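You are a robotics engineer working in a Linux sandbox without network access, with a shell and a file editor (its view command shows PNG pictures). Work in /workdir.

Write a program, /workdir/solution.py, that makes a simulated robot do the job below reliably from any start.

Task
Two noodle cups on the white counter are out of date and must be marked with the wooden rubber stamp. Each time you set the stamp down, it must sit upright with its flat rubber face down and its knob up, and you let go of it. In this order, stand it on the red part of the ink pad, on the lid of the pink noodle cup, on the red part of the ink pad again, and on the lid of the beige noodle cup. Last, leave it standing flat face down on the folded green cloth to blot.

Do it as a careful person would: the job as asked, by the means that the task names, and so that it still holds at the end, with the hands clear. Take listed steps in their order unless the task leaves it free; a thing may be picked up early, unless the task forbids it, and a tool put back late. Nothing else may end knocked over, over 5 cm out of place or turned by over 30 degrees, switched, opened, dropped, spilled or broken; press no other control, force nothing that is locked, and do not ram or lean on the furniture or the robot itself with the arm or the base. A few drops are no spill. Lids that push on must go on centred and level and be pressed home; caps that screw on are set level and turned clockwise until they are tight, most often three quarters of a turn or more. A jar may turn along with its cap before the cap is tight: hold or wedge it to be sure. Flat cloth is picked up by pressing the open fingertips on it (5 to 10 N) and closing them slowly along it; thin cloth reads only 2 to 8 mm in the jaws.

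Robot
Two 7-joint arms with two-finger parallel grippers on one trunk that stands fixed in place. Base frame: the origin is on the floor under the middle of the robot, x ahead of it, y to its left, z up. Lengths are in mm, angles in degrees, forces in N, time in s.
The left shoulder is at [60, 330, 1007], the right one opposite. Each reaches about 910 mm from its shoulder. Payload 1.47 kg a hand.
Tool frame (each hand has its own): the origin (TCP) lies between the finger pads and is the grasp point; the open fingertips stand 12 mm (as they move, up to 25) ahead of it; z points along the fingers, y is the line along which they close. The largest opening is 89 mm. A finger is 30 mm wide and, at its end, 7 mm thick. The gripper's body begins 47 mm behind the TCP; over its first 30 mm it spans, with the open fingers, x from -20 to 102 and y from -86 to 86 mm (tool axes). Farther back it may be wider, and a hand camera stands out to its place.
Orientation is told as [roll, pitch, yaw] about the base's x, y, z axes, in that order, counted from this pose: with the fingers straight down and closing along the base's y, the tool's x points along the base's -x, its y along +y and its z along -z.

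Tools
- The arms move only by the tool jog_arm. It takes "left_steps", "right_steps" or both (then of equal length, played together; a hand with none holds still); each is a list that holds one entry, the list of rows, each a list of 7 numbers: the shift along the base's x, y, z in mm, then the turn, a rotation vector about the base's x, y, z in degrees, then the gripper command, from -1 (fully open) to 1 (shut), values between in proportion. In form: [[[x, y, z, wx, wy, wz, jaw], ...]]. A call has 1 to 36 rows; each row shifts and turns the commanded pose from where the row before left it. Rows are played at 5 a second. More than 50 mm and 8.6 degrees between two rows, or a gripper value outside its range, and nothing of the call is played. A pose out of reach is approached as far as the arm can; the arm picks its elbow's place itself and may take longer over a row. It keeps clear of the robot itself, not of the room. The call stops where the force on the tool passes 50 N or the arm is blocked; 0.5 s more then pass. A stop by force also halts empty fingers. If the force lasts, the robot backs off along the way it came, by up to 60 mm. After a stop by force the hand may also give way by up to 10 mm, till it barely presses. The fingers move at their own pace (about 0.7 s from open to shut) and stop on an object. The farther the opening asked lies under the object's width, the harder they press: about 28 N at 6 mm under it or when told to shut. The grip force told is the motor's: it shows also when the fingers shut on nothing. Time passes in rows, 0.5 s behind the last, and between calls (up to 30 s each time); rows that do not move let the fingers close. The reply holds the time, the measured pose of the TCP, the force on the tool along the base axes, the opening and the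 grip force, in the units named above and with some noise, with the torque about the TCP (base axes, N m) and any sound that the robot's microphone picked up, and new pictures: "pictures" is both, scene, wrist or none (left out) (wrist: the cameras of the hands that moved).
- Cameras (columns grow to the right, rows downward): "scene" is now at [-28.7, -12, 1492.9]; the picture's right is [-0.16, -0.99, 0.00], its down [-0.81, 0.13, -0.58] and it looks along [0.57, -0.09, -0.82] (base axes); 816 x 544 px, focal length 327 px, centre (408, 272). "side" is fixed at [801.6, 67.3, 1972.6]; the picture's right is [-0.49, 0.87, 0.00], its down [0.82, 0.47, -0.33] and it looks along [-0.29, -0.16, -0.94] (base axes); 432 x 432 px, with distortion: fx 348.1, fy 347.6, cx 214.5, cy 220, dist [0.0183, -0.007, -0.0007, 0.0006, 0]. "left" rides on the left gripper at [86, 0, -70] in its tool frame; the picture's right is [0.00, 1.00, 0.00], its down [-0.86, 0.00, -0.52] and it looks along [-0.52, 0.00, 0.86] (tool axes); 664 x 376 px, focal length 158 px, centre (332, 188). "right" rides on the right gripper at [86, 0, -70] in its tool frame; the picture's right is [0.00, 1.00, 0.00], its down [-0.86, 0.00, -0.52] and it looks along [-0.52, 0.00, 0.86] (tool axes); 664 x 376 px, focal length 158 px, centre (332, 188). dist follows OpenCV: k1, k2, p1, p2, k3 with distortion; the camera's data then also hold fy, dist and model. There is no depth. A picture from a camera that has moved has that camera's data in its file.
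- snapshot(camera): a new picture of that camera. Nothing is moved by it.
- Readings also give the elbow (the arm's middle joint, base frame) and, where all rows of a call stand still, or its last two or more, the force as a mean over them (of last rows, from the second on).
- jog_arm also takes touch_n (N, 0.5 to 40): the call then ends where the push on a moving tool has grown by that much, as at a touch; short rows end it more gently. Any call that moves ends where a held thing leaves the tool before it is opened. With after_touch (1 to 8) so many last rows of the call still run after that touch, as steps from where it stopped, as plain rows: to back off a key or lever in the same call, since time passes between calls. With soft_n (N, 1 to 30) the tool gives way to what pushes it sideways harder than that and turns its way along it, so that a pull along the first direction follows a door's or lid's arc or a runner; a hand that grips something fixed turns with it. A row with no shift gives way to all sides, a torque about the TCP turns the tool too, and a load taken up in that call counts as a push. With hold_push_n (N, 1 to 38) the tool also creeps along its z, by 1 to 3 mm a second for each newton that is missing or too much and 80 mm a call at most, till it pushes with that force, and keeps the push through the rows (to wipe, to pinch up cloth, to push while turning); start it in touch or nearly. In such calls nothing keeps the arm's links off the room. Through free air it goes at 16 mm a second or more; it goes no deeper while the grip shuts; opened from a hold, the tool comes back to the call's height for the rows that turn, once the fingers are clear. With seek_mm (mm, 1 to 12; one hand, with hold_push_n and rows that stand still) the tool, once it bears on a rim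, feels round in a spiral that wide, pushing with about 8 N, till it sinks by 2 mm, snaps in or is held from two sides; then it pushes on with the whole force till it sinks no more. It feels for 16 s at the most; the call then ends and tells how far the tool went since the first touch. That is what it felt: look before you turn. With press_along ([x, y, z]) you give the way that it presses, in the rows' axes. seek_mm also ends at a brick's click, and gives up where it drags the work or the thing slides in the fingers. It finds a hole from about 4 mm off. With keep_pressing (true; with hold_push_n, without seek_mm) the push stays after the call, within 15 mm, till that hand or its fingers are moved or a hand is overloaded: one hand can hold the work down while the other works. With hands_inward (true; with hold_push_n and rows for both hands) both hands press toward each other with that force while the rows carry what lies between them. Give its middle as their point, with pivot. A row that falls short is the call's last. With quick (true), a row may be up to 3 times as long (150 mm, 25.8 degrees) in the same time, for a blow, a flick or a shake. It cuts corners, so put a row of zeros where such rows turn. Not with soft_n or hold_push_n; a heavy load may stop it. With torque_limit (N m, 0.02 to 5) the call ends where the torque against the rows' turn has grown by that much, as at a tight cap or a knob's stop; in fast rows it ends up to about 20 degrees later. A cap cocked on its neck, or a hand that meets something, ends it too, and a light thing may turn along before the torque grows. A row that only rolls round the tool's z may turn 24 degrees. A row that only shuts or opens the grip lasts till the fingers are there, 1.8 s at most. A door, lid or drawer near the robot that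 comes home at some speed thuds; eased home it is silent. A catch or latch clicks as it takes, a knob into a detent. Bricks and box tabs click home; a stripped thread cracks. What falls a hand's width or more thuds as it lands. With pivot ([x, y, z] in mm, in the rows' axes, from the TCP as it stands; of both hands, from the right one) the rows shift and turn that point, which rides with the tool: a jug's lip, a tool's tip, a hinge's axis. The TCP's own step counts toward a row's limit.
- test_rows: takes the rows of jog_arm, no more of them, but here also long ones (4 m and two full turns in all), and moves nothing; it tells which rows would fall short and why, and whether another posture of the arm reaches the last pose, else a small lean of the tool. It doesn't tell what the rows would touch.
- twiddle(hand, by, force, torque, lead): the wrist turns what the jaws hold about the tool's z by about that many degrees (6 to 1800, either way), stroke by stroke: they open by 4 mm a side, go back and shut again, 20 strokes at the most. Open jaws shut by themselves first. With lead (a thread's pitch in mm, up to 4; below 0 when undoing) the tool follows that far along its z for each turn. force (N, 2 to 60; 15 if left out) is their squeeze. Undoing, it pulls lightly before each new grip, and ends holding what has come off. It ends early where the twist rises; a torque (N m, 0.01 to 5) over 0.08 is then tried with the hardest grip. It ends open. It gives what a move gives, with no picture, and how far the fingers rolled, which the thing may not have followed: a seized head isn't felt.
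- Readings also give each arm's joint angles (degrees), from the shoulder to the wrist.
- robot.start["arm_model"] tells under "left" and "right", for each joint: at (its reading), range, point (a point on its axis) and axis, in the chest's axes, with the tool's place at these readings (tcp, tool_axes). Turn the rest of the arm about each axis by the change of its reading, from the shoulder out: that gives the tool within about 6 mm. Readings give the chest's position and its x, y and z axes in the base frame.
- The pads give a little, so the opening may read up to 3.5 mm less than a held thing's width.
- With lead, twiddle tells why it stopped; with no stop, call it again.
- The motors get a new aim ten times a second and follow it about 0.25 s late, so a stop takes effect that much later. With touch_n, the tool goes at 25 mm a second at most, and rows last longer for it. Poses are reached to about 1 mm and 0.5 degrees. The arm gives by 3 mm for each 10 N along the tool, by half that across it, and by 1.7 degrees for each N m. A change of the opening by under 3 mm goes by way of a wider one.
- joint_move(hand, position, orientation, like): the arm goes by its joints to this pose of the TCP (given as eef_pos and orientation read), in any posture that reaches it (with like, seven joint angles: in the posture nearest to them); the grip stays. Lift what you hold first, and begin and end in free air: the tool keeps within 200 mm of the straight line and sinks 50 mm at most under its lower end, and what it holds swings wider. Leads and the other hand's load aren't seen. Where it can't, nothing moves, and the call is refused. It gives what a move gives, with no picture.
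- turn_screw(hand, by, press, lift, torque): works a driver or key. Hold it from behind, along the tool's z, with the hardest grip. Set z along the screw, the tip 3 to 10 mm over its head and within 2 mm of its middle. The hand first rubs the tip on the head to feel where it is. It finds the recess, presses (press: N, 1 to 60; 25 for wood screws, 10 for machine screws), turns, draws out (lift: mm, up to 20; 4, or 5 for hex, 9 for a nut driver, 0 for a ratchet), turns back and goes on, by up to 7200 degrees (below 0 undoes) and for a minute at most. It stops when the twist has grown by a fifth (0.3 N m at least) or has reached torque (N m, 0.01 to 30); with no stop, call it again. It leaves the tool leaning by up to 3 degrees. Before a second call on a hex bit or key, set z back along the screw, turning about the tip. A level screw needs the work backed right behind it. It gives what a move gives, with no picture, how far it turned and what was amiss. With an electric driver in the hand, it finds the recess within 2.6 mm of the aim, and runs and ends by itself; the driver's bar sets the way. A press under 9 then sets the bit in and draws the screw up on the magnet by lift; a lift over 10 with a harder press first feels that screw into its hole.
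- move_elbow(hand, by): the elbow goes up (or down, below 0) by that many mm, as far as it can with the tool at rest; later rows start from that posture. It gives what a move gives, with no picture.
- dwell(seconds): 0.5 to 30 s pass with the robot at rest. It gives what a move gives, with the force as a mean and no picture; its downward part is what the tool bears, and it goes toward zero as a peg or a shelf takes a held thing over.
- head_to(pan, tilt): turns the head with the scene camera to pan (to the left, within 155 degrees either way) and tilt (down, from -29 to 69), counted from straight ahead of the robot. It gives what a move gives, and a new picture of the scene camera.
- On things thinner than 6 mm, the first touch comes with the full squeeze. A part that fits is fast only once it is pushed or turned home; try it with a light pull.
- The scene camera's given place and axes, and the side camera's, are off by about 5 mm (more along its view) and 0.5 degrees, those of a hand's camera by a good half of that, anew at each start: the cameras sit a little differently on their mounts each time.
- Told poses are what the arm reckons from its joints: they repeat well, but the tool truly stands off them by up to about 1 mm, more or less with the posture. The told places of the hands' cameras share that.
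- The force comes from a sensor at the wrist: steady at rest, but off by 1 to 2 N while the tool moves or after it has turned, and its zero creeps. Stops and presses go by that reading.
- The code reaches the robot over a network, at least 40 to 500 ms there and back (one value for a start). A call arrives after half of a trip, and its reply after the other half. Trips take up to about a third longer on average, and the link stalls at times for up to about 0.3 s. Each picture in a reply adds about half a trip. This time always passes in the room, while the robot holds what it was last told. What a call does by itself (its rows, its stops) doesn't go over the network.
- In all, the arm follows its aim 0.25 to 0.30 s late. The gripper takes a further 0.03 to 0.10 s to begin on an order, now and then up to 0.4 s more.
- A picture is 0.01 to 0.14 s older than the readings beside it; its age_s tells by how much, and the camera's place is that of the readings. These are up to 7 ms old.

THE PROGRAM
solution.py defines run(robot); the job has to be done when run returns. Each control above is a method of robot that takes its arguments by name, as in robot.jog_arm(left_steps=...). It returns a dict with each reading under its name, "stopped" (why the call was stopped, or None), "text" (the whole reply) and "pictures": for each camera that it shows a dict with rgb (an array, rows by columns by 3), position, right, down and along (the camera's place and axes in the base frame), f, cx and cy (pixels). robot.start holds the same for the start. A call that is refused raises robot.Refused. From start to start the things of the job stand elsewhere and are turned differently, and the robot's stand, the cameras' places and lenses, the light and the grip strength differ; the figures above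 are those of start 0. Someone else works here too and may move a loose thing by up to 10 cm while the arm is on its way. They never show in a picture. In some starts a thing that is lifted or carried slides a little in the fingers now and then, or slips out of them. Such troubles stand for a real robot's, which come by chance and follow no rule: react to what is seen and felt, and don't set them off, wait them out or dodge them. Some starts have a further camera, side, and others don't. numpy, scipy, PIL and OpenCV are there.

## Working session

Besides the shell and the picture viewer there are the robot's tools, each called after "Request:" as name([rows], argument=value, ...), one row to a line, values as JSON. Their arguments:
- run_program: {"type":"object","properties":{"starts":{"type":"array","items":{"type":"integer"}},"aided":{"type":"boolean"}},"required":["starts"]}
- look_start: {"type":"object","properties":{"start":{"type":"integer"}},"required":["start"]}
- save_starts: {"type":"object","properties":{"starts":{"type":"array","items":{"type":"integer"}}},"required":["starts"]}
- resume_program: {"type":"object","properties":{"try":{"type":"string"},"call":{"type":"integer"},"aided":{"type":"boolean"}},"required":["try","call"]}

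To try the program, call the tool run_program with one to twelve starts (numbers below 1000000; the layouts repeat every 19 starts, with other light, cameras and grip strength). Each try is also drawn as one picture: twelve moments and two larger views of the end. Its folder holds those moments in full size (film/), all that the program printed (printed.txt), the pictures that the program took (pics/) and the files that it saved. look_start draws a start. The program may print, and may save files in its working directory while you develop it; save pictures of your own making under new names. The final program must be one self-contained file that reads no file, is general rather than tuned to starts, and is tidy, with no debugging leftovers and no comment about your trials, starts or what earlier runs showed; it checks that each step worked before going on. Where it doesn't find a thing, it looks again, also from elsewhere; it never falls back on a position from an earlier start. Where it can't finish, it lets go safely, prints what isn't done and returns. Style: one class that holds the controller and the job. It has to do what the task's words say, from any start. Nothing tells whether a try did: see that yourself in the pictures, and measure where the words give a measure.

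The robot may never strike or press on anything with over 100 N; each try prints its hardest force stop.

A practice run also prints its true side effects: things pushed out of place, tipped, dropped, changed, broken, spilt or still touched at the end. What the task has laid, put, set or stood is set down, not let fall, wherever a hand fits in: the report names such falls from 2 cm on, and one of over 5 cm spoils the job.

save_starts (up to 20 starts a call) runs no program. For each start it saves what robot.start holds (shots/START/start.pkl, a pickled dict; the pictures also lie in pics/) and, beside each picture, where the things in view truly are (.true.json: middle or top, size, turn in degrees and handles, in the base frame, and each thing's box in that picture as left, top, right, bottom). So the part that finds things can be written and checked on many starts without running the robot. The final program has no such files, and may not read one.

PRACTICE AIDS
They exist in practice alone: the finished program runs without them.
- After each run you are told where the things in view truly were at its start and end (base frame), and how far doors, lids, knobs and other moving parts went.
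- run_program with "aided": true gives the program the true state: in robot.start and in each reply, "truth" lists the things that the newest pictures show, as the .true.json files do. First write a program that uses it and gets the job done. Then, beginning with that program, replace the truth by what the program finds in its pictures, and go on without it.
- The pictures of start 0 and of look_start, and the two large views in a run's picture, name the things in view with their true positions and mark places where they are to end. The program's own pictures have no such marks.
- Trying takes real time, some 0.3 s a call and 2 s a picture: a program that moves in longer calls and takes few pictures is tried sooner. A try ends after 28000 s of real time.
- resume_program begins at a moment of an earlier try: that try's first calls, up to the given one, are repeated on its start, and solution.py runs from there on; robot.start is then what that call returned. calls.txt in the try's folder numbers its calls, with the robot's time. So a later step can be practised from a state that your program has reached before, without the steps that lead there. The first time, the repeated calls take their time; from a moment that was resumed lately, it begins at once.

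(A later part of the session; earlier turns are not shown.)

View /workdir/my/scene0.png

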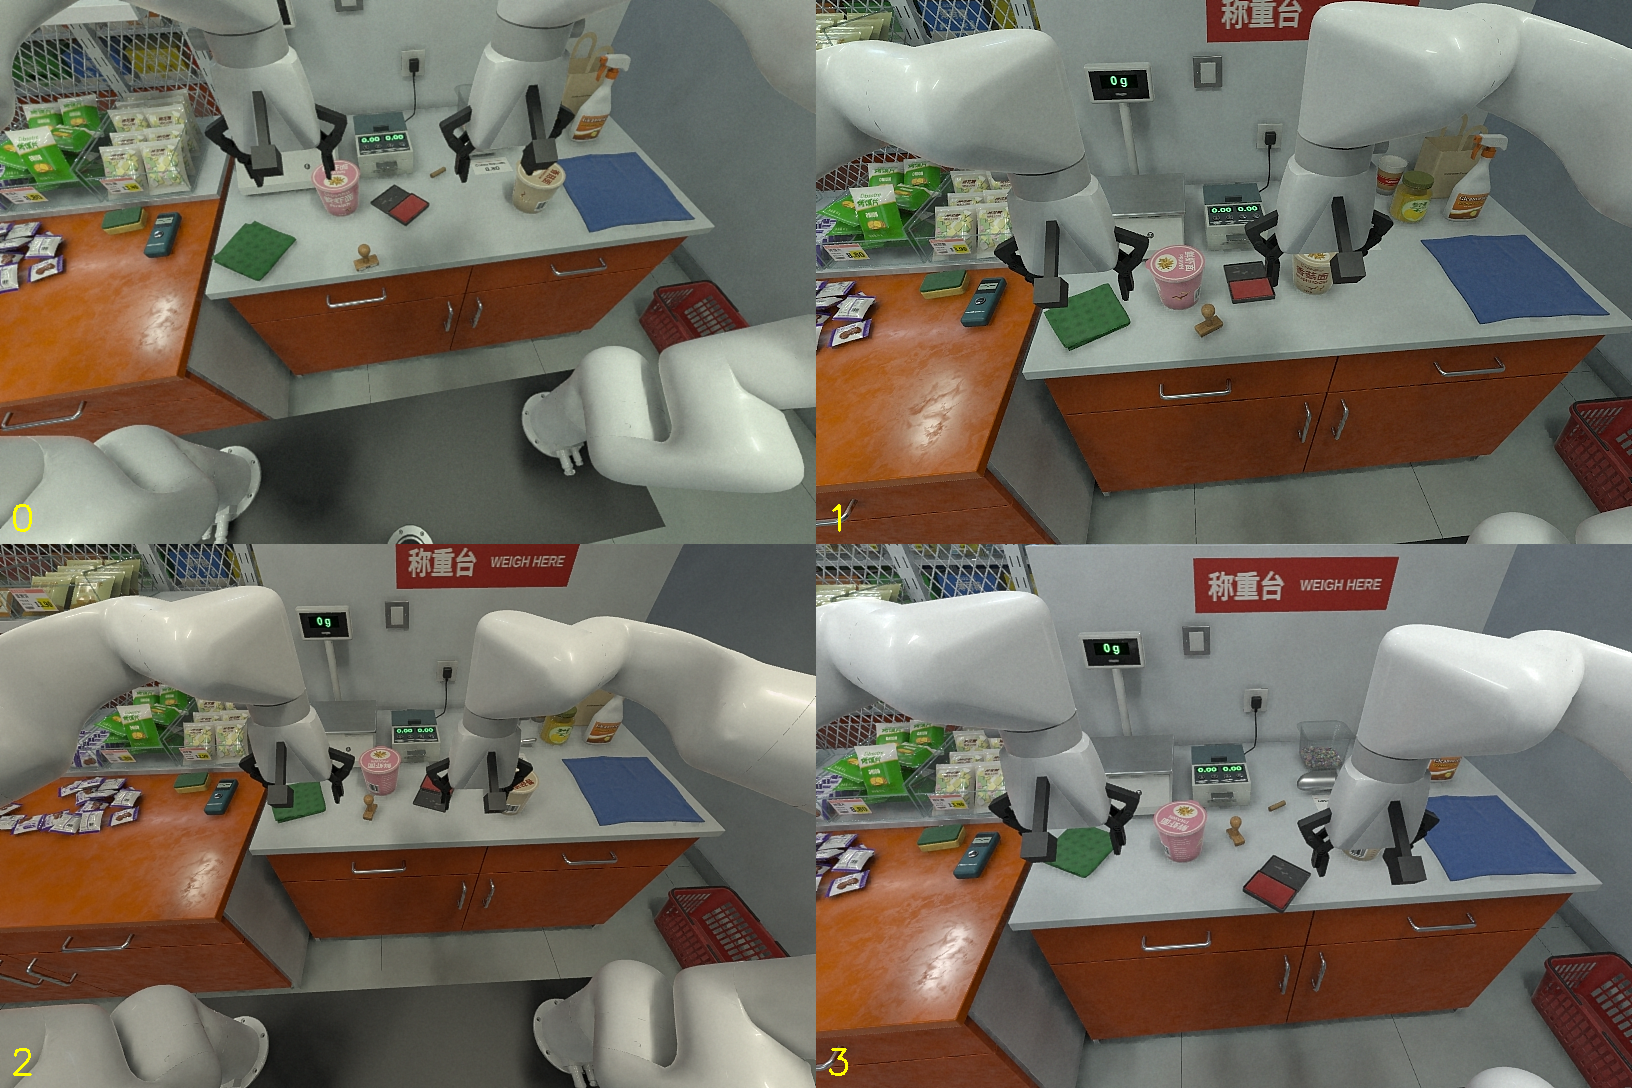

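View /workdir/my/scene1.png

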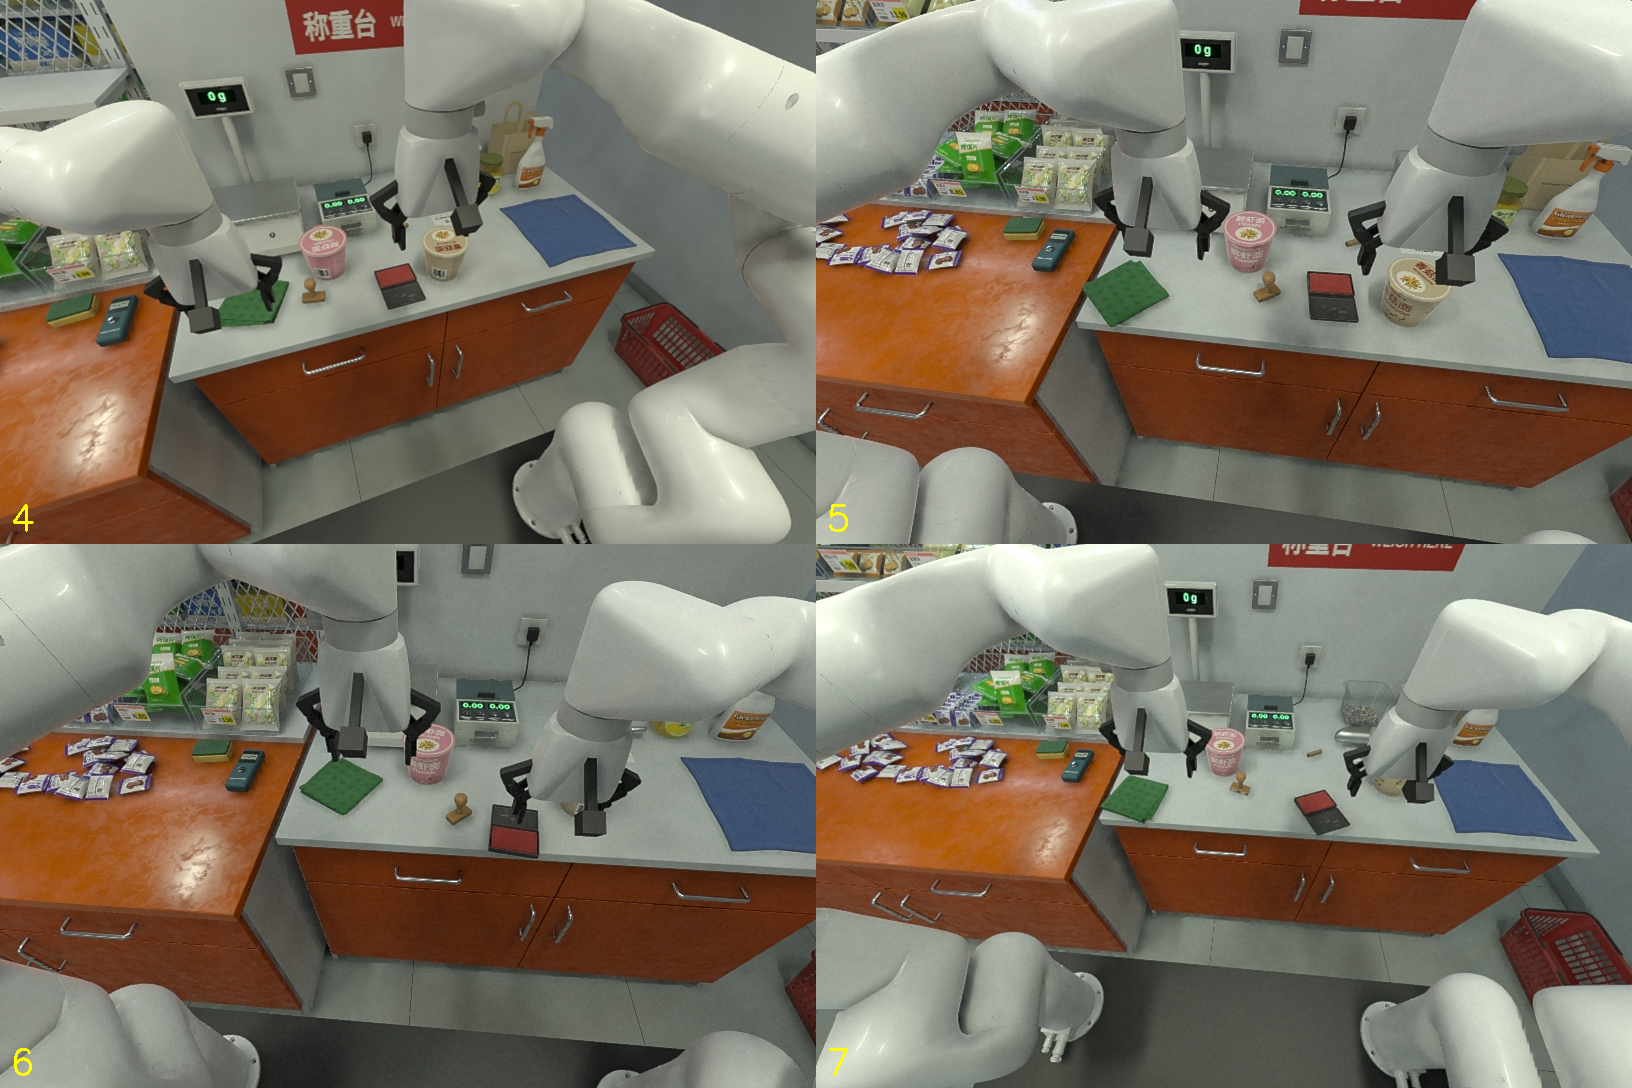

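```bash
cd /workdir; python3 -c "
import pickle,numpy as np,cv2
ims=[]
for i in range(19):
    s=pickle.load(open(f'shots/{i}/start.pkl','rb'))
    im=s['pictures']['side']['rgb'][:,:,::-1].copy()
    cv2.putText(im,str(i),(10,30),0,1,(0,255,255),2)
    ims.append(im)
ims.append(ims[0]*0)
a=ims[8:20]
cv2.imwrite('my/side.png',np.vstack([np.hstack(a[4*r:4*r+4]) for r in range(3)]))
"
```

```text
(no output)
```

View /workdir/my/side.png

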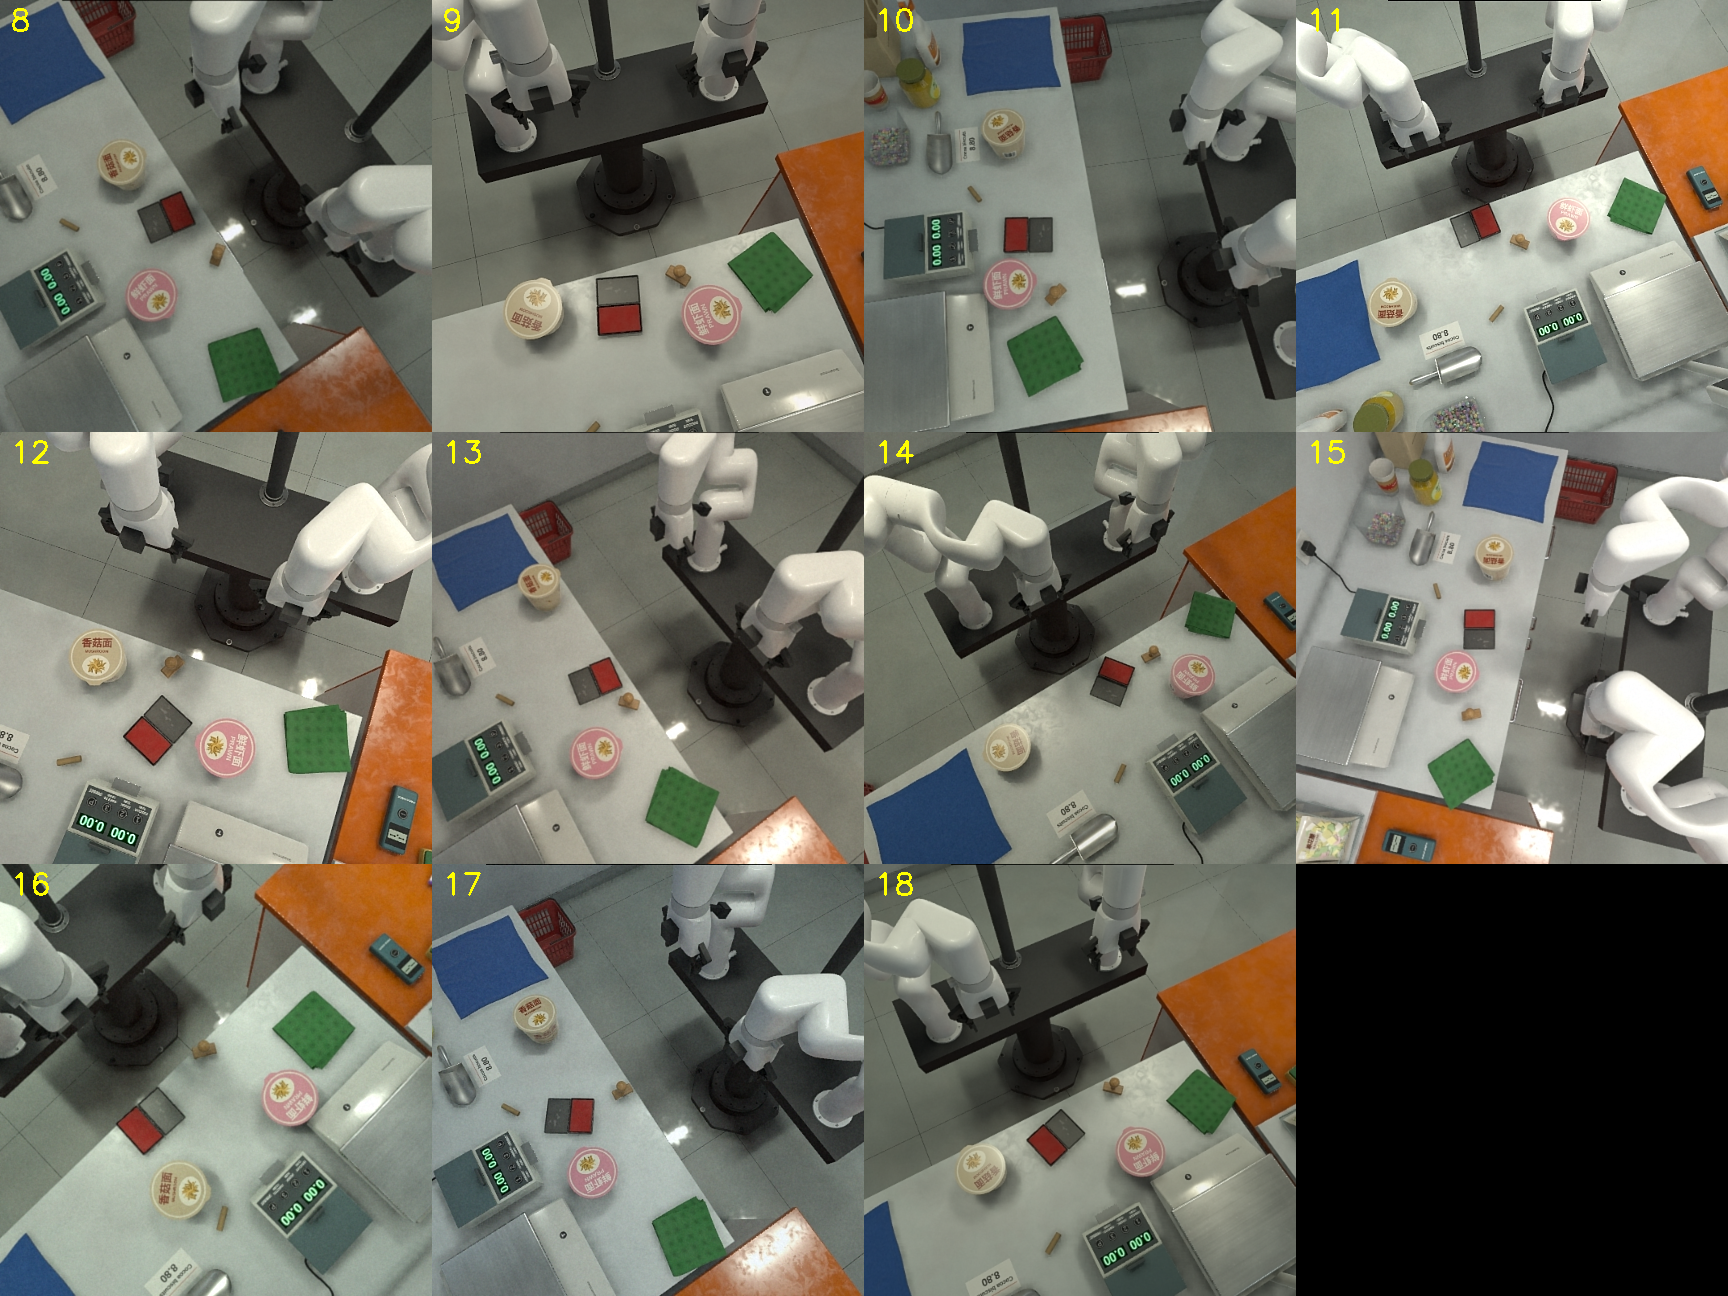

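```bash
cd /workdir; mkdir -p dev; cat > dev/base.py <<'EOF'
import numpy as np, pickle
from scipy.spatial.transform import Rotation as Rot
R0 = np.diag([-1., 1., -1.])
def pose(r, h):
    return np.array(r[h+'_eef_pos'], float), Rot.from_euler('xyz', r[h+'_orientation'], degrees=True).as_matrix() @ R0
def frame(heading, tilt):
    h, t = np.radians([heading, tilt])
    f = np.array([np.cos(h), np.sin(h), 0]); up = np.array([0, 0, 1.])
    z = f*np.sin(t) - up*np.cos(t); x = f*np.cos(t) + up*np.sin(t)
    return np.column_stack([x, np.cross(z, x), z])
def euler(R): return Rot.from_matrix(R @ R0).as_euler('xyz', degrees=True)
class B:
    def __init__(s, robot):
        s.robot = robot; s.r = robot.start; s.jaw = {'left': -1, 'right': -1}; s.log = []
        s.truth = {}
        s.note(s.r)
    def note(s, r, tag=''):
        s.r = r
        for t in r.get('truth', []) or []:
            s.truth[t['name']] = t
        if r.get('pictures'): s.log.append((tag, {k: v for k, v in r.items()}))
        return r
    def rows(s, h, p, R, step=45., turn=8.):
        p0, Ra = pose(s.r, h)
        w = Rot.from_matrix(R @ Ra.T).as_rotvec(degrees=True)
        n = int(max(1, np.ceil(np.linalg.norm(p-p0)/step), np.ceil(np.linalg.norm(w)/turn)))
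        return [[*map(float, (p-p0)/n), *map(float, w/n), s.jaw[h]] for _ in range(n)]
    def go(s, h, p, R, step=45., turn=8., tag='', **kw):
        rows = s.rows(h, np.array(p, float), R, step, turn)
        while len(rows) > 36:
            s.note(s.robot.jog_arm(**{h+'_steps': [rows[:36]]})); rows = rows[36:]
        r = s.note(s.robot.jog_arm(**{h+'_steps': [rows]}, **kw), tag)
        q, Q = pose(r, h)
        print(tag, h, 't', r['time_s'], 'err', np.round(q-p, 1), round(Rot.from_matrix(Q@R.T).magnitude()*57.3, 1), 'stop', r['stopped'], 'F', r[h+'_wrist_force'], 'w', r[h+'_gripper_width'], r[h+'_joint angles'])
        return r
    def grip(s, h, j, tag='', **kw):
        s.jaw[h] = j
        r = s.note(s.robot.jog_arm(**{h+'_steps': [[[0,0,0,0,0,0,j]]]}, **kw), tag)
        print('grip', j, r[h+'_gripper_width'], r[h+'_finger_force'], r[h+'_wrist_force'])
        return r
    def save(s): pickle.dump(s.log, open('log.pkl', 'wb'))
EOF
cat > dev/p1.py <<'EOF'
def run(robot):
    b = B(robot)
    print(type(robot.start['truth']), robot.start['truth'])
    print([a for a in dir(robot) if not a.startswith('_')])
    st = np.array(b.truth['rubber stamp']['handles'][0])
    for h, sg in (('left', 1), ('right', -1)):
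        try:
            r = b.note(robot.joint_move(hand=h, position=[380, sg*480, 1130], orientation=list(euler(frame(0, 30))), like=[25,-10,0,90,0,70,0]))
            print(r['text'])
        except robot.Refused as e: print('refused', e)
    r = b.note(robot.head_to(pan=0, tilt=45), 'scene')
    print(r['text'])
    h = 'right'
    rows = b.rows(h, np.array([900, 100, 1000.]), frame(30, 30))
    r = robot.test_rows(right_steps=[rows]); print(r)
    b.go(h, st+[-80, -50, 150], frame(30, 30), tag='high', pictures='both')
    b.go(h, st-60*frame(30, 30)[:, 2], frame(30, 30), tag='pre', pictures='both')
    b.go(h, st, frame(30, 30), tag='at', pictures='both')
    b.grip(h, 1, tag='shut', pictures='both')
    P = np.array([520, 0, 1020.])
    b.go(h, st+[0,0,50], frame(30, 30), tag='lift', pictures='both')
    b.go(h, P, frame(60, 30), tag='show', pictures='both')
    for hd, tl, d in ((-60, 90, 60), (-90, 90, 70), (-30, 100, 60)):
        R = frame(hd, tl)
        b.go('left', P+[0,0,-90]-d*R[:, 2]*1.5, R, tag='view', pictures='both')
        b.note(robot.snapshot(camera='right'),'r')
    b.go('left', [380, 480, 1130], frame(0, 30))
    b.go(h, st+[0,0,50], frame(30, 30), tag='back')
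    r=b.go(h, st+[0,0,-10], frame(30, 30), step=5, tag='down', touch_n=3)
    print(r['text'])
    b.grip(h, -1)
    b.go(h, st-60*frame(30, 30)[:, 2], frame(30, 30), tag='pre', pictures='both')
    b.save()
EOF
cat dev/base.py dev/p1.py > solution.py
```

```text
(no output)
```

Request:
run_program(starts=[1], aided=true)

```text
start 1: the program crashed; ended at 23 s after 12 calls; force stops 0; side effects: stamp is still touched; picture: runs/002_start1/film.png
truly, at the start (base frame, mm): rubber stamp middle [602.0, -30.0, 839.0], turned 119.0 degrees; ink pad top [714.0, -145.0, 814.0], turned -86.0 degrees; prawn noodle cup middle [716.0, 35.0, 856.0], turned -178.0 degrees; mushroom noodle cup middle [736.0, -309.0, 856.0], turned -118.0 degrees; folded cleaning cloth middle [665.0, 257.0, 810.0], turned -153.0 degrees
truly, at the end (base frame, mm): rubber stamp middle [520.0, 0.0, 999.0], turned 149.0 degrees; ink pad top [714.0, -145.0, 814.0], turned -86.0 degrees; prawn noodle cup middle [716.0, 35.0, 856.0], turned -178.0 degrees; mushroom noodle cup middle [736.0, -309.0, 856.0], turned -118.0 degrees; folded cleaning cloth middle [665.0, 257.0, 810.0], turned -153.0 degrees; ink pad middle [750.0, -142.0, 808.0], turned -86.0 degrees; left counter drawer middle [720.0, 10.0, 645.0], slid to 0.0 (shut 0.0, open 380.0); shop scale tare button middle [896.0, 110.0, 864.0], slid to -0.0 (shut 0.0, open 2.0); biscuit price key middle [928.0, -74.0, 887.0], slid to -0.0 (shut 0.0, open 2.0); rusk price key middle [928.0, -111.0, 887.0], slid to -0.0 (shut 0.0, open 2.0)
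truly, parts that move: biscuit price key slides from 0 (shut) to 2 (open) mm: -0 at the start, -0 to -0 on the way, -0 at the end; rusk price key slides from 0 (shut) to 2 (open) mm: -0 at the start, -0 to -0 on the way, -0 at the end; left counter drawer slides from 0 (shut) to 380 (open) mm: 0 at the start, 0 to 0 on the way, 0 at the end; sweets price key slides from 0 (shut) to 2 (open) mm: -0 at the start, -0 to -0 on the way, -0 at the end; print key slides from 0 (shut) to 2 (open) mm: -0 at the start, -0 to -0 on the way, -0 at the end; shop scale tare button slides from 0 (shut) to 2 (open) mm: -0 at the start, -0 to -0 on the way, -0 at the end
 15, 16, 17, 18 (row 15: the arm is stretched; short by 17.0 mm and 1.0 degrees; no clear posture reaches the last pose from here)', 'truth': [{'name': 'rubber stamp', 'centre': [602.0, -30.0, 839.0], 'size': [62.0, 32.0, 78.0], 'yaw': 119.0, 'tilt': 0, 'foot_top_z': [800.0, 878.0], 'handles': [[602.0, -30.0, 861.0]]}, {'name': 'ink pad', 'top': [714.0, -145.0, 814.0], 'size': [96.0, 58.0], 'yaw': -86.0}, {'name': 'prawn noodle cup', 'centre': [716.0, 35.0, 856.0], 'size': [132.0, 132.0, 112.0], 'yaw': -178.0, 'tilt': 0, 'foot_top_z': [800.0, 912.0]}, {'name': 'mushroom noodle cup', 'centre': [736.0, -309.0, 856.0], 'size': [132.0, 132.0, 112.0], 'yaw': -118.0, 'tilt': 0, 'foot_top_z': [800.0, 912.0]}, {'name': 'folded cleaning cloth', 'centre': [665.0, 257.0, 810.0], 'size': [161.0, 168.0, 20.0], 'yaw': -153.0, 'tilt': 0, 'foot_top_z': [799.0, 821.0]}], 'pictures': {}}
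high right t 10.7 err [-0.4 -0.5  0. ] 0.3 stop None F [0.5, 0.3, 0.0] w 88.8 [-5.5, -11.0, 33.1, 131.3, 13.4, 28.4, -11.4]
pre right t 12.0 err [ 0.5 -0.3  0.6] 0.2 stop None F [0.4, 0.4, 0.4] w 88.8 [-2.9, 13.3, 31.1, 124.6, -18.5, 14.8, 12.5]
at right t 14.0 err [-0.5  0.8  0. ] 0.2 stop None F [0.1, 0.3, 0.3] w 88.8 [6.5, 23.9, 20.8, 118.5, -29.3, 10.3, 21.2]
grip 1 31.4 19.7 [0.0, 0.4, 0.4]
lift right t 17.2 err [-0.1 -0.3 -0.7] 0.4 stop None F [0.2, 0.6, -0.2] w 31.4 [1.0, 18.7, 27.7, 117.7, -22.5, 16.7, 15.5]
show right t 18.9 err [0.  0.1 0.5] 0.2 stop None F [0.5, 0.2, -0.5] w 31.4 [-25.0, -0.6, 57.1, 118.6, 24.1, 37.0, -44.0]
view left t 22.7 err [-0.3  0.2  0.6] 0.2 stop None F [-1.0, 0.7, 0.5] w 88.8 [104.6, -104.5, -101.2, 159.1, 5.4, -25.3, -112.9]
Traceback (most recent call last):
  File "solution.py", line 66, in run
    b.go('left', P+[0,0,-90]-d*R[:, 2]*1.5, R, tag='view', pictures='both')
    ~~~~^^^^^^^^^^^^^^^^^^^^^^^^^^^^^^^^^^^^^^^^^^^^^^^^^^^^^^^^^^^^^^^^^^^
  File "solution.py", line 29, in go
    rows = s.rows(h, np.array(p, float), R, step, turn)
  File "solution.py", line 24, in rows
    p0, Ra = pose(s.r, h)
             ~~~~^^^^^^^^
  File "solution.py", line 5, in pose
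    return np.array(r[h+'_eef_pos'], float), Rot.from_euler('xyz', r[h+'_orientation'], degrees=True).as_matrix() @ R0
                    ~^^^^^^^^^^^^^^
KeyError: 'left_eef_pos'
```

```bash
cd /workdir; ls runs/002_start1 runs/002_start1/pics; cut -c1-400 runs/002_start1/printed.txt | head -90; cat runs/002_start1/calls.txt | cut -c1-200
```

```text
runs/002_start1:
calls.txt
film
film.png
pics
printed.txt
solution.py

runs/002_start1/pics:
000_left.json
000_left.png
000_right.json
000_right.png
000_scene.json
000_scene.png
000_side.json
000_side.png
004_scene.json
004_scene.png
006_right.json
006_right.png
006_scene.json
006_scene.png
007_right.json
007_right.png
007_scene.json
007_scene.png
008_right.json
008_right.png
008_scene.json
008_scene.png
009_right.json
009_right.png
009_scene.json
009_scene.png
010_right.json
010_right.png
010_scene.json
010_scene.png
011_right.json
011_right.png
011_scene.json
011_scene.png
012_left.json
012_left.png
012_scene.json
012_scene.png
013_right.json
013_right.png
<class 'list'> [{'name': 'rubber stamp', 'centre': [602.0, -30.0, 839.0], 'size': [62.0, 32.0, 78.0], 'yaw': 119.0, 'tilt': 0, 'foot_top_z': [800.0, 878.0], 'handles': [[602.0, -30.0, 861.0]]}, {'name': 'ink pad', 'top': [714.0, -145.0, 814.0], 'size': [96.0, 58.0], 'yaw': -86.0}, {'name': 'prawn noodle cup', 'centre': [716.0, 35.0, 856.0], 'size': [132.0, 132.0, 112.0], 'yaw': -178.0, 'tilt': 0, 
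['Refused', 'start']
time_s: 3.0
left_eef_pos: [380.1, 480.4, 1130.2]
left_orientation: [-0.1, 30.1, -179.9]
left_wrist_force: [-0.8, 1.6, 0.5]
left_torque: [-0.2, -0.06, -0.09]
left_gripper_width: 88.8
left_finger_force: 0.0
left_joint angles: [-22.3, -45.3, -8.1, 137.6, 9.6, 61.1, -32.0]
left_elbow: [-101.9, 272.1, 1250.1]
right_eef_pos: [360.0, -154.0, 1180.1]
right_orientation: [0.0, 0.0, 0.0]
right_wrist_force: [0.4, -0.1, -0.2]
right_torque: [0.0, 0.06, -0.01]
right_gripper_width: 88.8
right_finger_force: 0.2
right_joint angles: [70.3, -24.8, -27.7, 102.0, -11.4, 100.1, -137.3]
right_elbow: [56.1, -414.1, 1293.0]
chest position: [-0.1, 0.0, 1007.1]
chest axes: [[1.0, 0.0001, 0.0], [-0.0001, 1.0, 0.0], [0.0, 0.0, 1.0]]
head pan, tilt: [-5.2, 41.2]
time_s: 5.9
left_eef_pos: [380.2, 480.1, 1130.4]
left_orientation: [-0.2, 30.0, 179.9]
left_wrist_force: [-1.2, 1.6, 0.9]
left_torque: [-0.21, -0.09, -0.1]
left_gripper_width: 88.8
left_finger_force: 0.1
left_joint angles: [-22.2, -45.2, -8.1, 137.6, 9.5, 61.1, -32.0]
left_elbow: [-101.9, 272.1, 1250.1]
right_eef_pos: [380.0, -479.7, 1129.5]
right_orientation: [0.0, 29.9, -179.8]
right_wrist_force: [0.4, 0.7, 0.0]
right_torque: [-0.16, 0.19, -0.06]
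right_gripper_width: 88.8
right_finger_force: 0.1
right_joint angles: [-22.4, -45.2, -8.0, 137.6, 9.8, 61.3, -32.3]
right_elbow: [-101.0, -271.0, 1250.0]
chest position: [-0.2, 0.0, 1007.1]
chest axes: [[1.0, -0.0001, 0.0001], [0.0001, 1.0, 0.0], [-0.0001, 0.0, 1.0]]
head pan, tilt: [-5.2, 41.2]
time_s: 7.1
left_eef_pos: [380.3, 480.1, 1130.4]
left_orientation: [-0.2, 30.0, 179.9]
left_wrist_force: [-1.5, 1.6, 0.5]
left_torque: [-0.21, -0.15, -0.1]
left_gripper_width: 88.8
left_finger_force: 0.1
left_joint angles: [-22.2, -45.2, -8.1, 137.6, 9.5, 61.1, -32.0]
left_elbow: [-101.9, 272.1, 1250.1]
right_eef_pos: [380.1, -479.7, 1129.7]
right_orientation: [-0.1, 30.0, -179.9]
right_wrist_force: [0.2, 0.5, 0.1]
right_torque: [-0.13, 0.16, -0.05]
right_gripper_width: 88.8
right_finger_force: 0.1
right_joint angles: [-22.4, -45.2, -8.1, 137.6, 9.8, 61.3, -32.3]
right_elbow: [-101.0, -272.0, 1250.2]
chest position: [-0.1, 0.0, 1007.1]
chest axes: [[1.0, 0.0, 0.0], [0.0, 1.0, 0.0], [0.0, 0.0, 1.0]]
head pan, tilt: [0.0, 44.9]
{'stopped': None, 'text': 'right hand would fall short: row 15, 16, 17, 18 (row 15: the arm is stretched; short by 17.0 mm and 1.0 degrees; no clear posture reaches the last pose from here)', 'right hand would fall short': 'row 15, 16, 17, 18 (row 15: the arm is stretched; short by 17.0 mm and 1.0 degrees; no clear posture reaches the last pose from here)', 'truth': [{'name': 'rubber stamp', 'cent
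high right t 10.7 err [-0.4 -0.5  0. ] 0.3 stop None F [0.5, 0.3, 0.0] w 88.8 [-5.5, -11.0, 33.1, 131.3, 13.4, 28.4, -11.4]
pre right t 12.0 err [ 0.5 -0.3  0.6] 0.2 stop None F [0.4, 0.4, 0.4] w 88.8 [-2.9, 13.3, 31.1, 124.6, -18.5, 14.8, 12.5]
at right t 14.0 err [-0.5  0.8  0. ] 0.2 stop None F [0.1, 0.3, 0.3] w 88.8 [6.5, 23.9, 20.8, 118.5, -29.3, 10.3, 21.2]
grip 1 31.4 19.7 [0.0, 0.4, 0.4]
lift right t 17.2 err [-0.1 -0.3 -0.7] 0.4 stop None F [0.2, 0.6, -0.2] w 31.4 [1.0, 18.7, 27.7, 117.7, -22.5, 16.7, 15.5]
show right t 18.9 err [0.  0.1 0.5] 0.2 stop None F [0.5, 0.2, -0.5] w 31.4 [-25.0, -0.6, 57.1, 118.6, 24.1, 37.0, -44.0]
view left t 22.7 err [-0.3  0.2  0.6] 0.2 stop None F [-1.0, 0.7, 0.5] w 88.8 [104.6, -104.5, -101.2, 159.1, 5.4, -25.3, -112.9]
Traceback (most recent call last):
  File "solution.py", line 66, in run
    b.go('left', P+[0,0,-90]-d*R[:, 2]*1.5, R, tag='view', pictures='both')
    ~~~~^^^^^^^^^^^^^^^^^^^^^^^^^^^^^^^^^^^^^^^^^^^^^^^^^^^^^^^^^^^^^^^^^^^
  File "solution.py", line 29, in go
    rows = s.rows(h, np.array(p, float), R, step, turn)
  File "solution.py", line 24, in rows
    p0, Ra = pose(s.r, h)
             ~~~~^^^^^^^^
  File "solution.py", line 5, in pose
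    return np.array(r[h+'_eef_pos'], float), Rot.from_euler('xyz', r[h+'_orientation'], degrees=True).as_matrix() @ R0
                    ~^^^^^^^^^^^^^^
KeyError: 'left_eef_pos'
1 3.0 s joint_move
2 5.9 s joint_move
3 7.1 s head_to
4 7.2 s test_rows
5 10.7 s jog_arm
6 12.0 s jog_arm
7 14.0 s jog_arm
8 16.1 s jog_arm
9 17.2 s jog_arm
10 18.9 s jog_arm
11 22.7 s jog_arm
12 22.8 s snapshot
```

```bash
cd /workdir; cat > dev/mont.py <<'EOF'
import sys, cv2, numpy as np
def mont(files, out, cols=2, size=None):
    ims=[cv2.imread(f) if isinstance(f,str) else f for f in files]
    W=max(i.shape[1] for i in ims); H=max(i.shape[0] for i in ims)
    res=[]
    for f,i in zip(files,ims):
        c=np.zeros((H,W,3),np.uint8); c[:i.shape[0],:i.shape[1]]=i
        if isinstance(f,str): cv2.putText(c,f.split('/')[-1][:-4],(5,H-8),0,.6,(0,255,255),2)
        res.append(c)
    while len(res)%cols: res.append(res[0]*0)
    m=np.vstack([np.hstack(res[k:k+cols]) for k in range(0,len(res),cols)])
    if size: m=cv2.resize(m,None,fx=size,fy=size,interpolation=cv2.INTER_AREA if size<1 else cv2.INTER_CUBIC)
    cv2.imwrite(out,m)
if __name__=='__main__':
    mont(sys.argv[3:], sys.argv[1], int(sys.argv[2]))
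EOF
P=runs/002_start1/pics; python3 dev/mont.py my/a.png 2 $P/006_right.png $P/007_right.png $P/008_right.png $P/009_right.png $P/011_right.png $P/012_left.png;  python3 dev/mont.py my/b.png 2 $P/004_scene.png $P/008_scene.png $P/011_scene.png $P/012_scene.png
```

```text
(no output)
```

View /workdir/my/a.png

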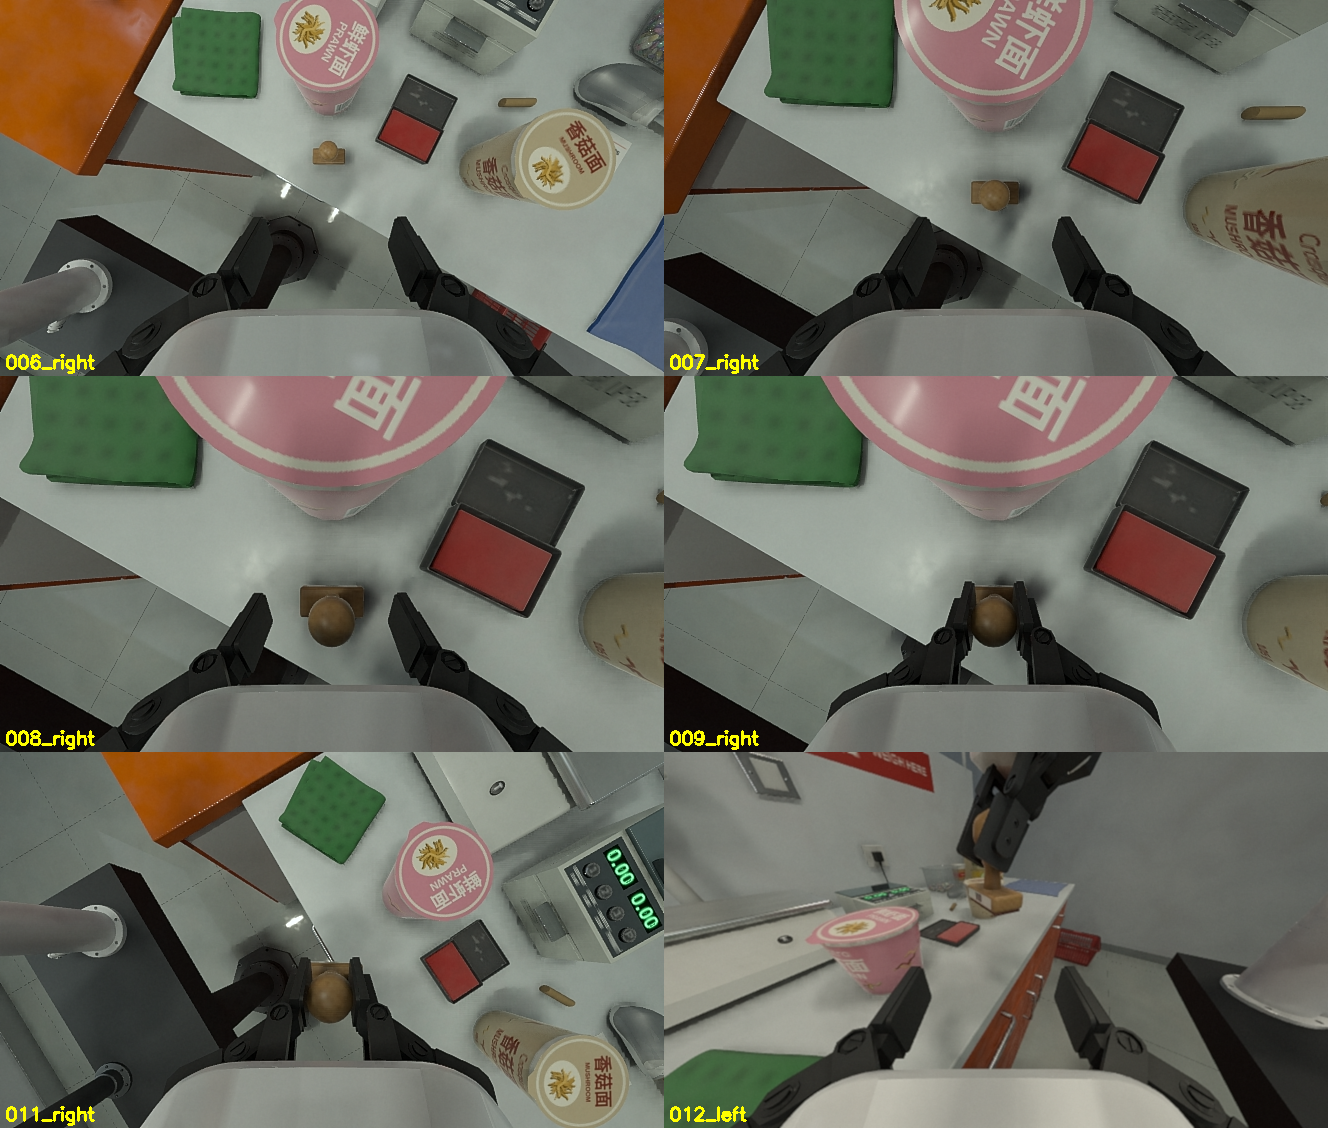

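View /workdir/my/b.png

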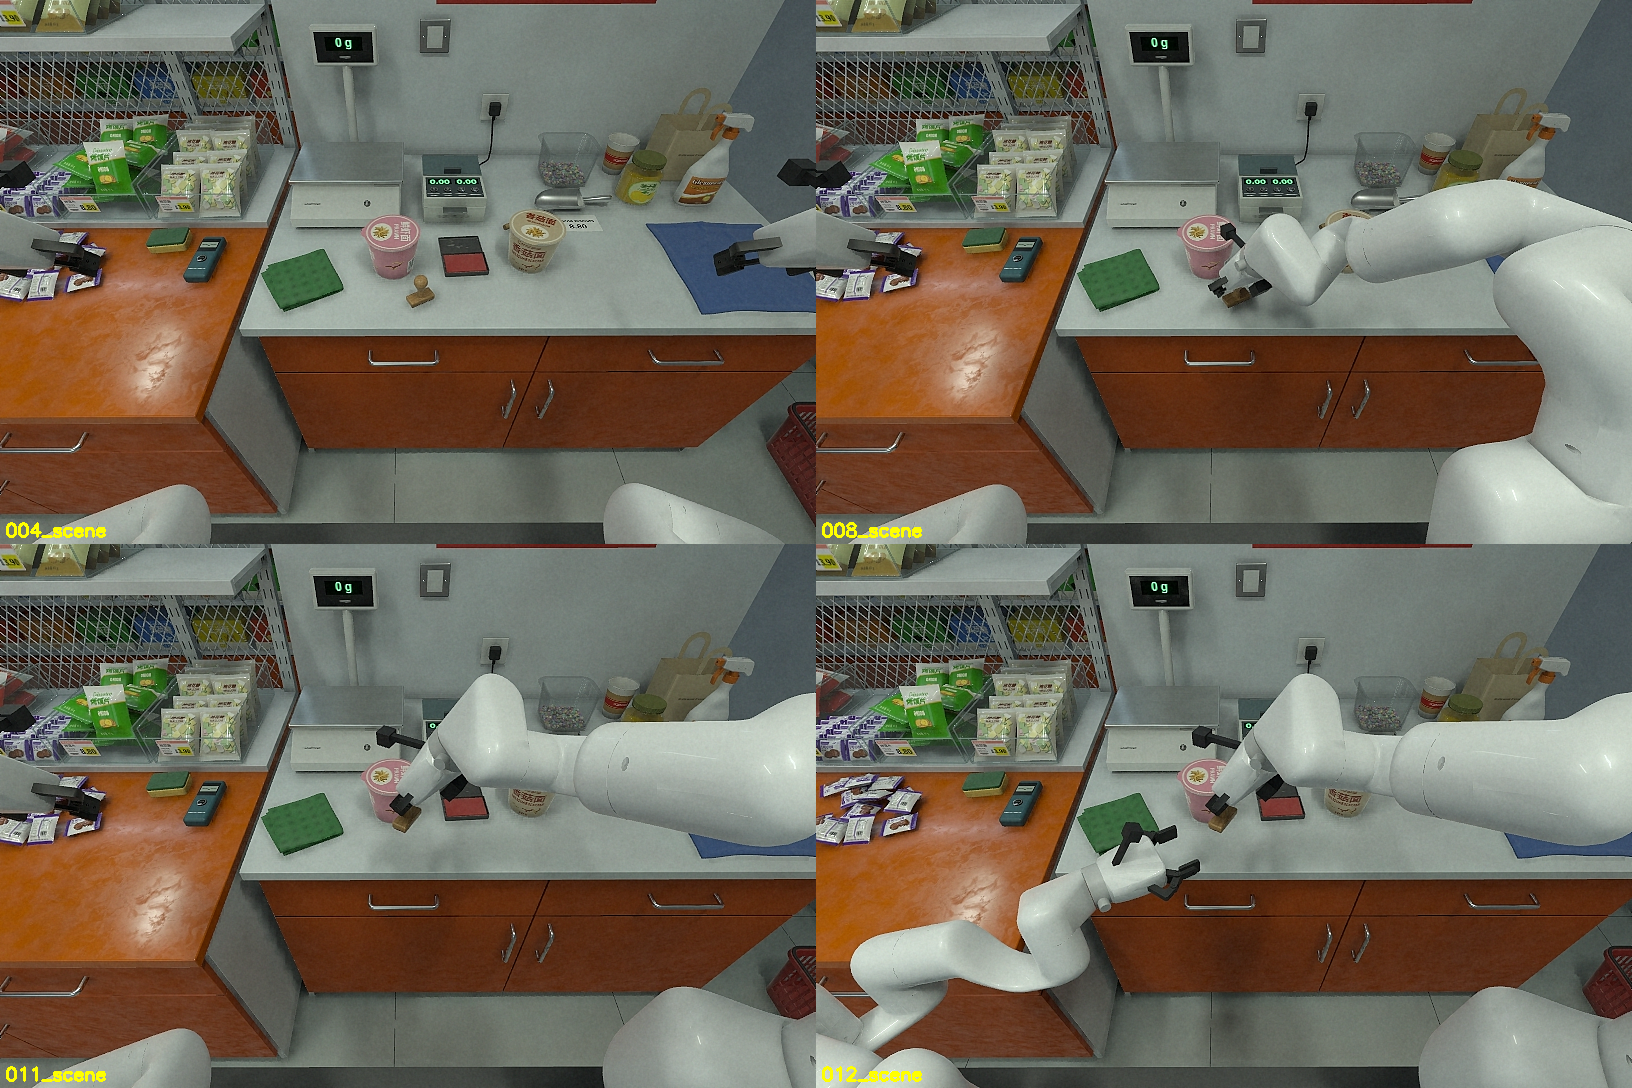

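```bash
cd /workdir; python3 -c "
import cv2,numpy as np
P='runs/002_start1/pics/'
a=cv2.imread(P+'012_left.png')[20:180,250:410]
b=cv2.imread(P+'008_right.png')[160:320,252:412]
c=cv2.imread(P+'011_right.png')[160:320,252:412]
cv2.imwrite('my/a.png',cv2.resize(np.hstack([a,b,c]),None,fx=3.5,fy=3.5,interpolation=cv2.INTER_CUBIC))
"
```

```text
(no output)
```

View /workdir/my/a.png

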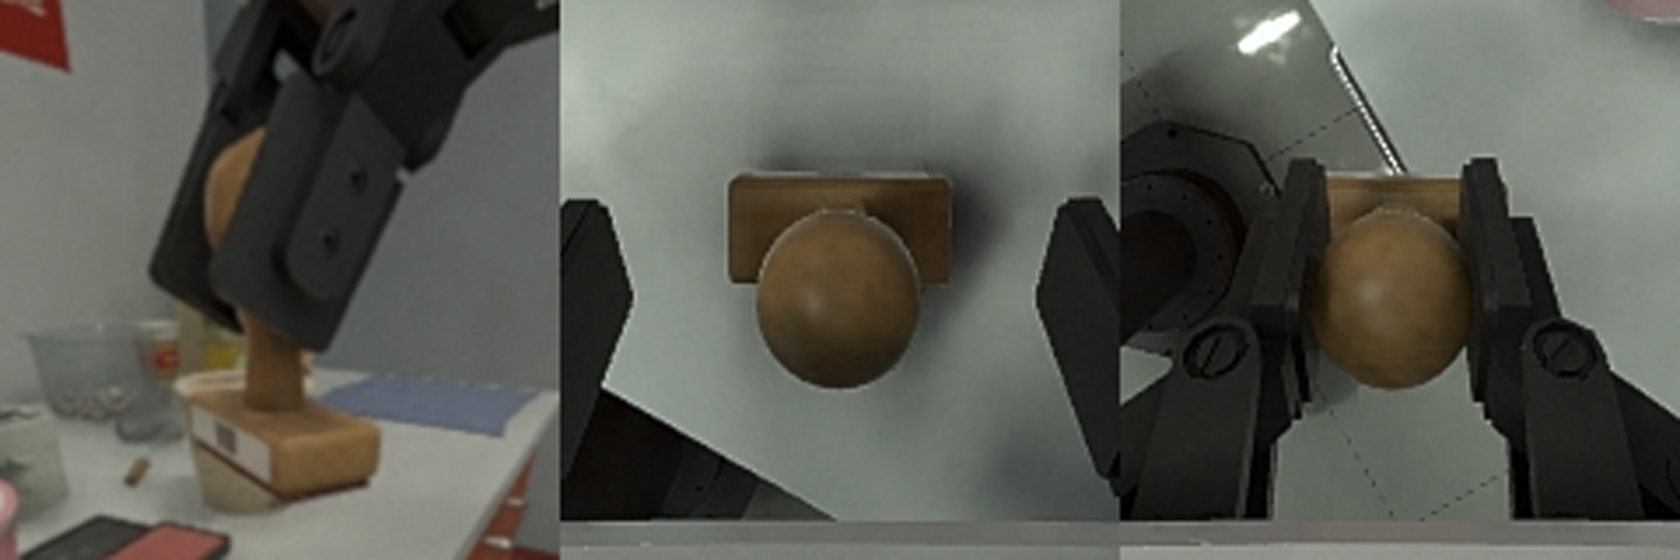

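```bash
cd /workdir; python3 - <<'EOF'
s=open('dev/base.py').read()
s=s.replace("        s.r = r\n        for t","        if 'left_eef_pos' in r: s.r = r\n        for t")
open('dev/base.py','w').write(s)
EOF
cat > dev/p2.py <<'EOF'
def run(robot):
    b = B(robot)
    def S(): 
        t = b.truth['rubber stamp']; print('   stamp', t); return t
    st = np.array(S()['handles'][0])
    b.note(robot.joint_move(hand='right', position=[450, -300, 1100], orientation=list(euler(frame(0, 30))), like=[0,-10,0,90,0,70,0]))
    h = 'right'
    hd = S()['yaw']-90
    R = frame(hd, 0)
    b.go(h, st+[0,0,80], R, tag='pre', pictures='wrist')
    b.go(h, st, R, tag='at', pictures='wrist')
    b.grip(h, 1)
    b.go(h, st+[0,0,120], R)
    b.go(h, [600,-450,1000], frame(0, 0))
    b.go(h, [620,-450,900], frame(0, 55), pictures='wrist', tag='tilted'); S()
    b.go(h, [620,-450,820], frame(0, 55), step=5, touch_n=2, pictures='wrist', tag='down'); S()
    b.grip(h, -1, pictures='wrist'); 
    b.go(h, [600,-450,960], frame(0, 30), pictures='wrist'); t = S()
    c = np.array(t['centre'])
    for hd, d in ((0, 70), (40, 70), (-40, 70), (0, 55)):
        R = frame(hd, 31)
        cam = R @ [86, 0, -70]
        p = c + [0, 0, d]; p[:2] -= cam[:2]
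        b.go(h, p, R, pictures='wrist', tag='lying'); S()
    for j in (-1, -.5, 0, .25, .5, .75, 1):
        b.grip(h, j, pictures='wrist', tag='jaw')
    b.save()
EOF
cat dev/base.py dev/p2.py > solution.py
```

```text
(no output)
```

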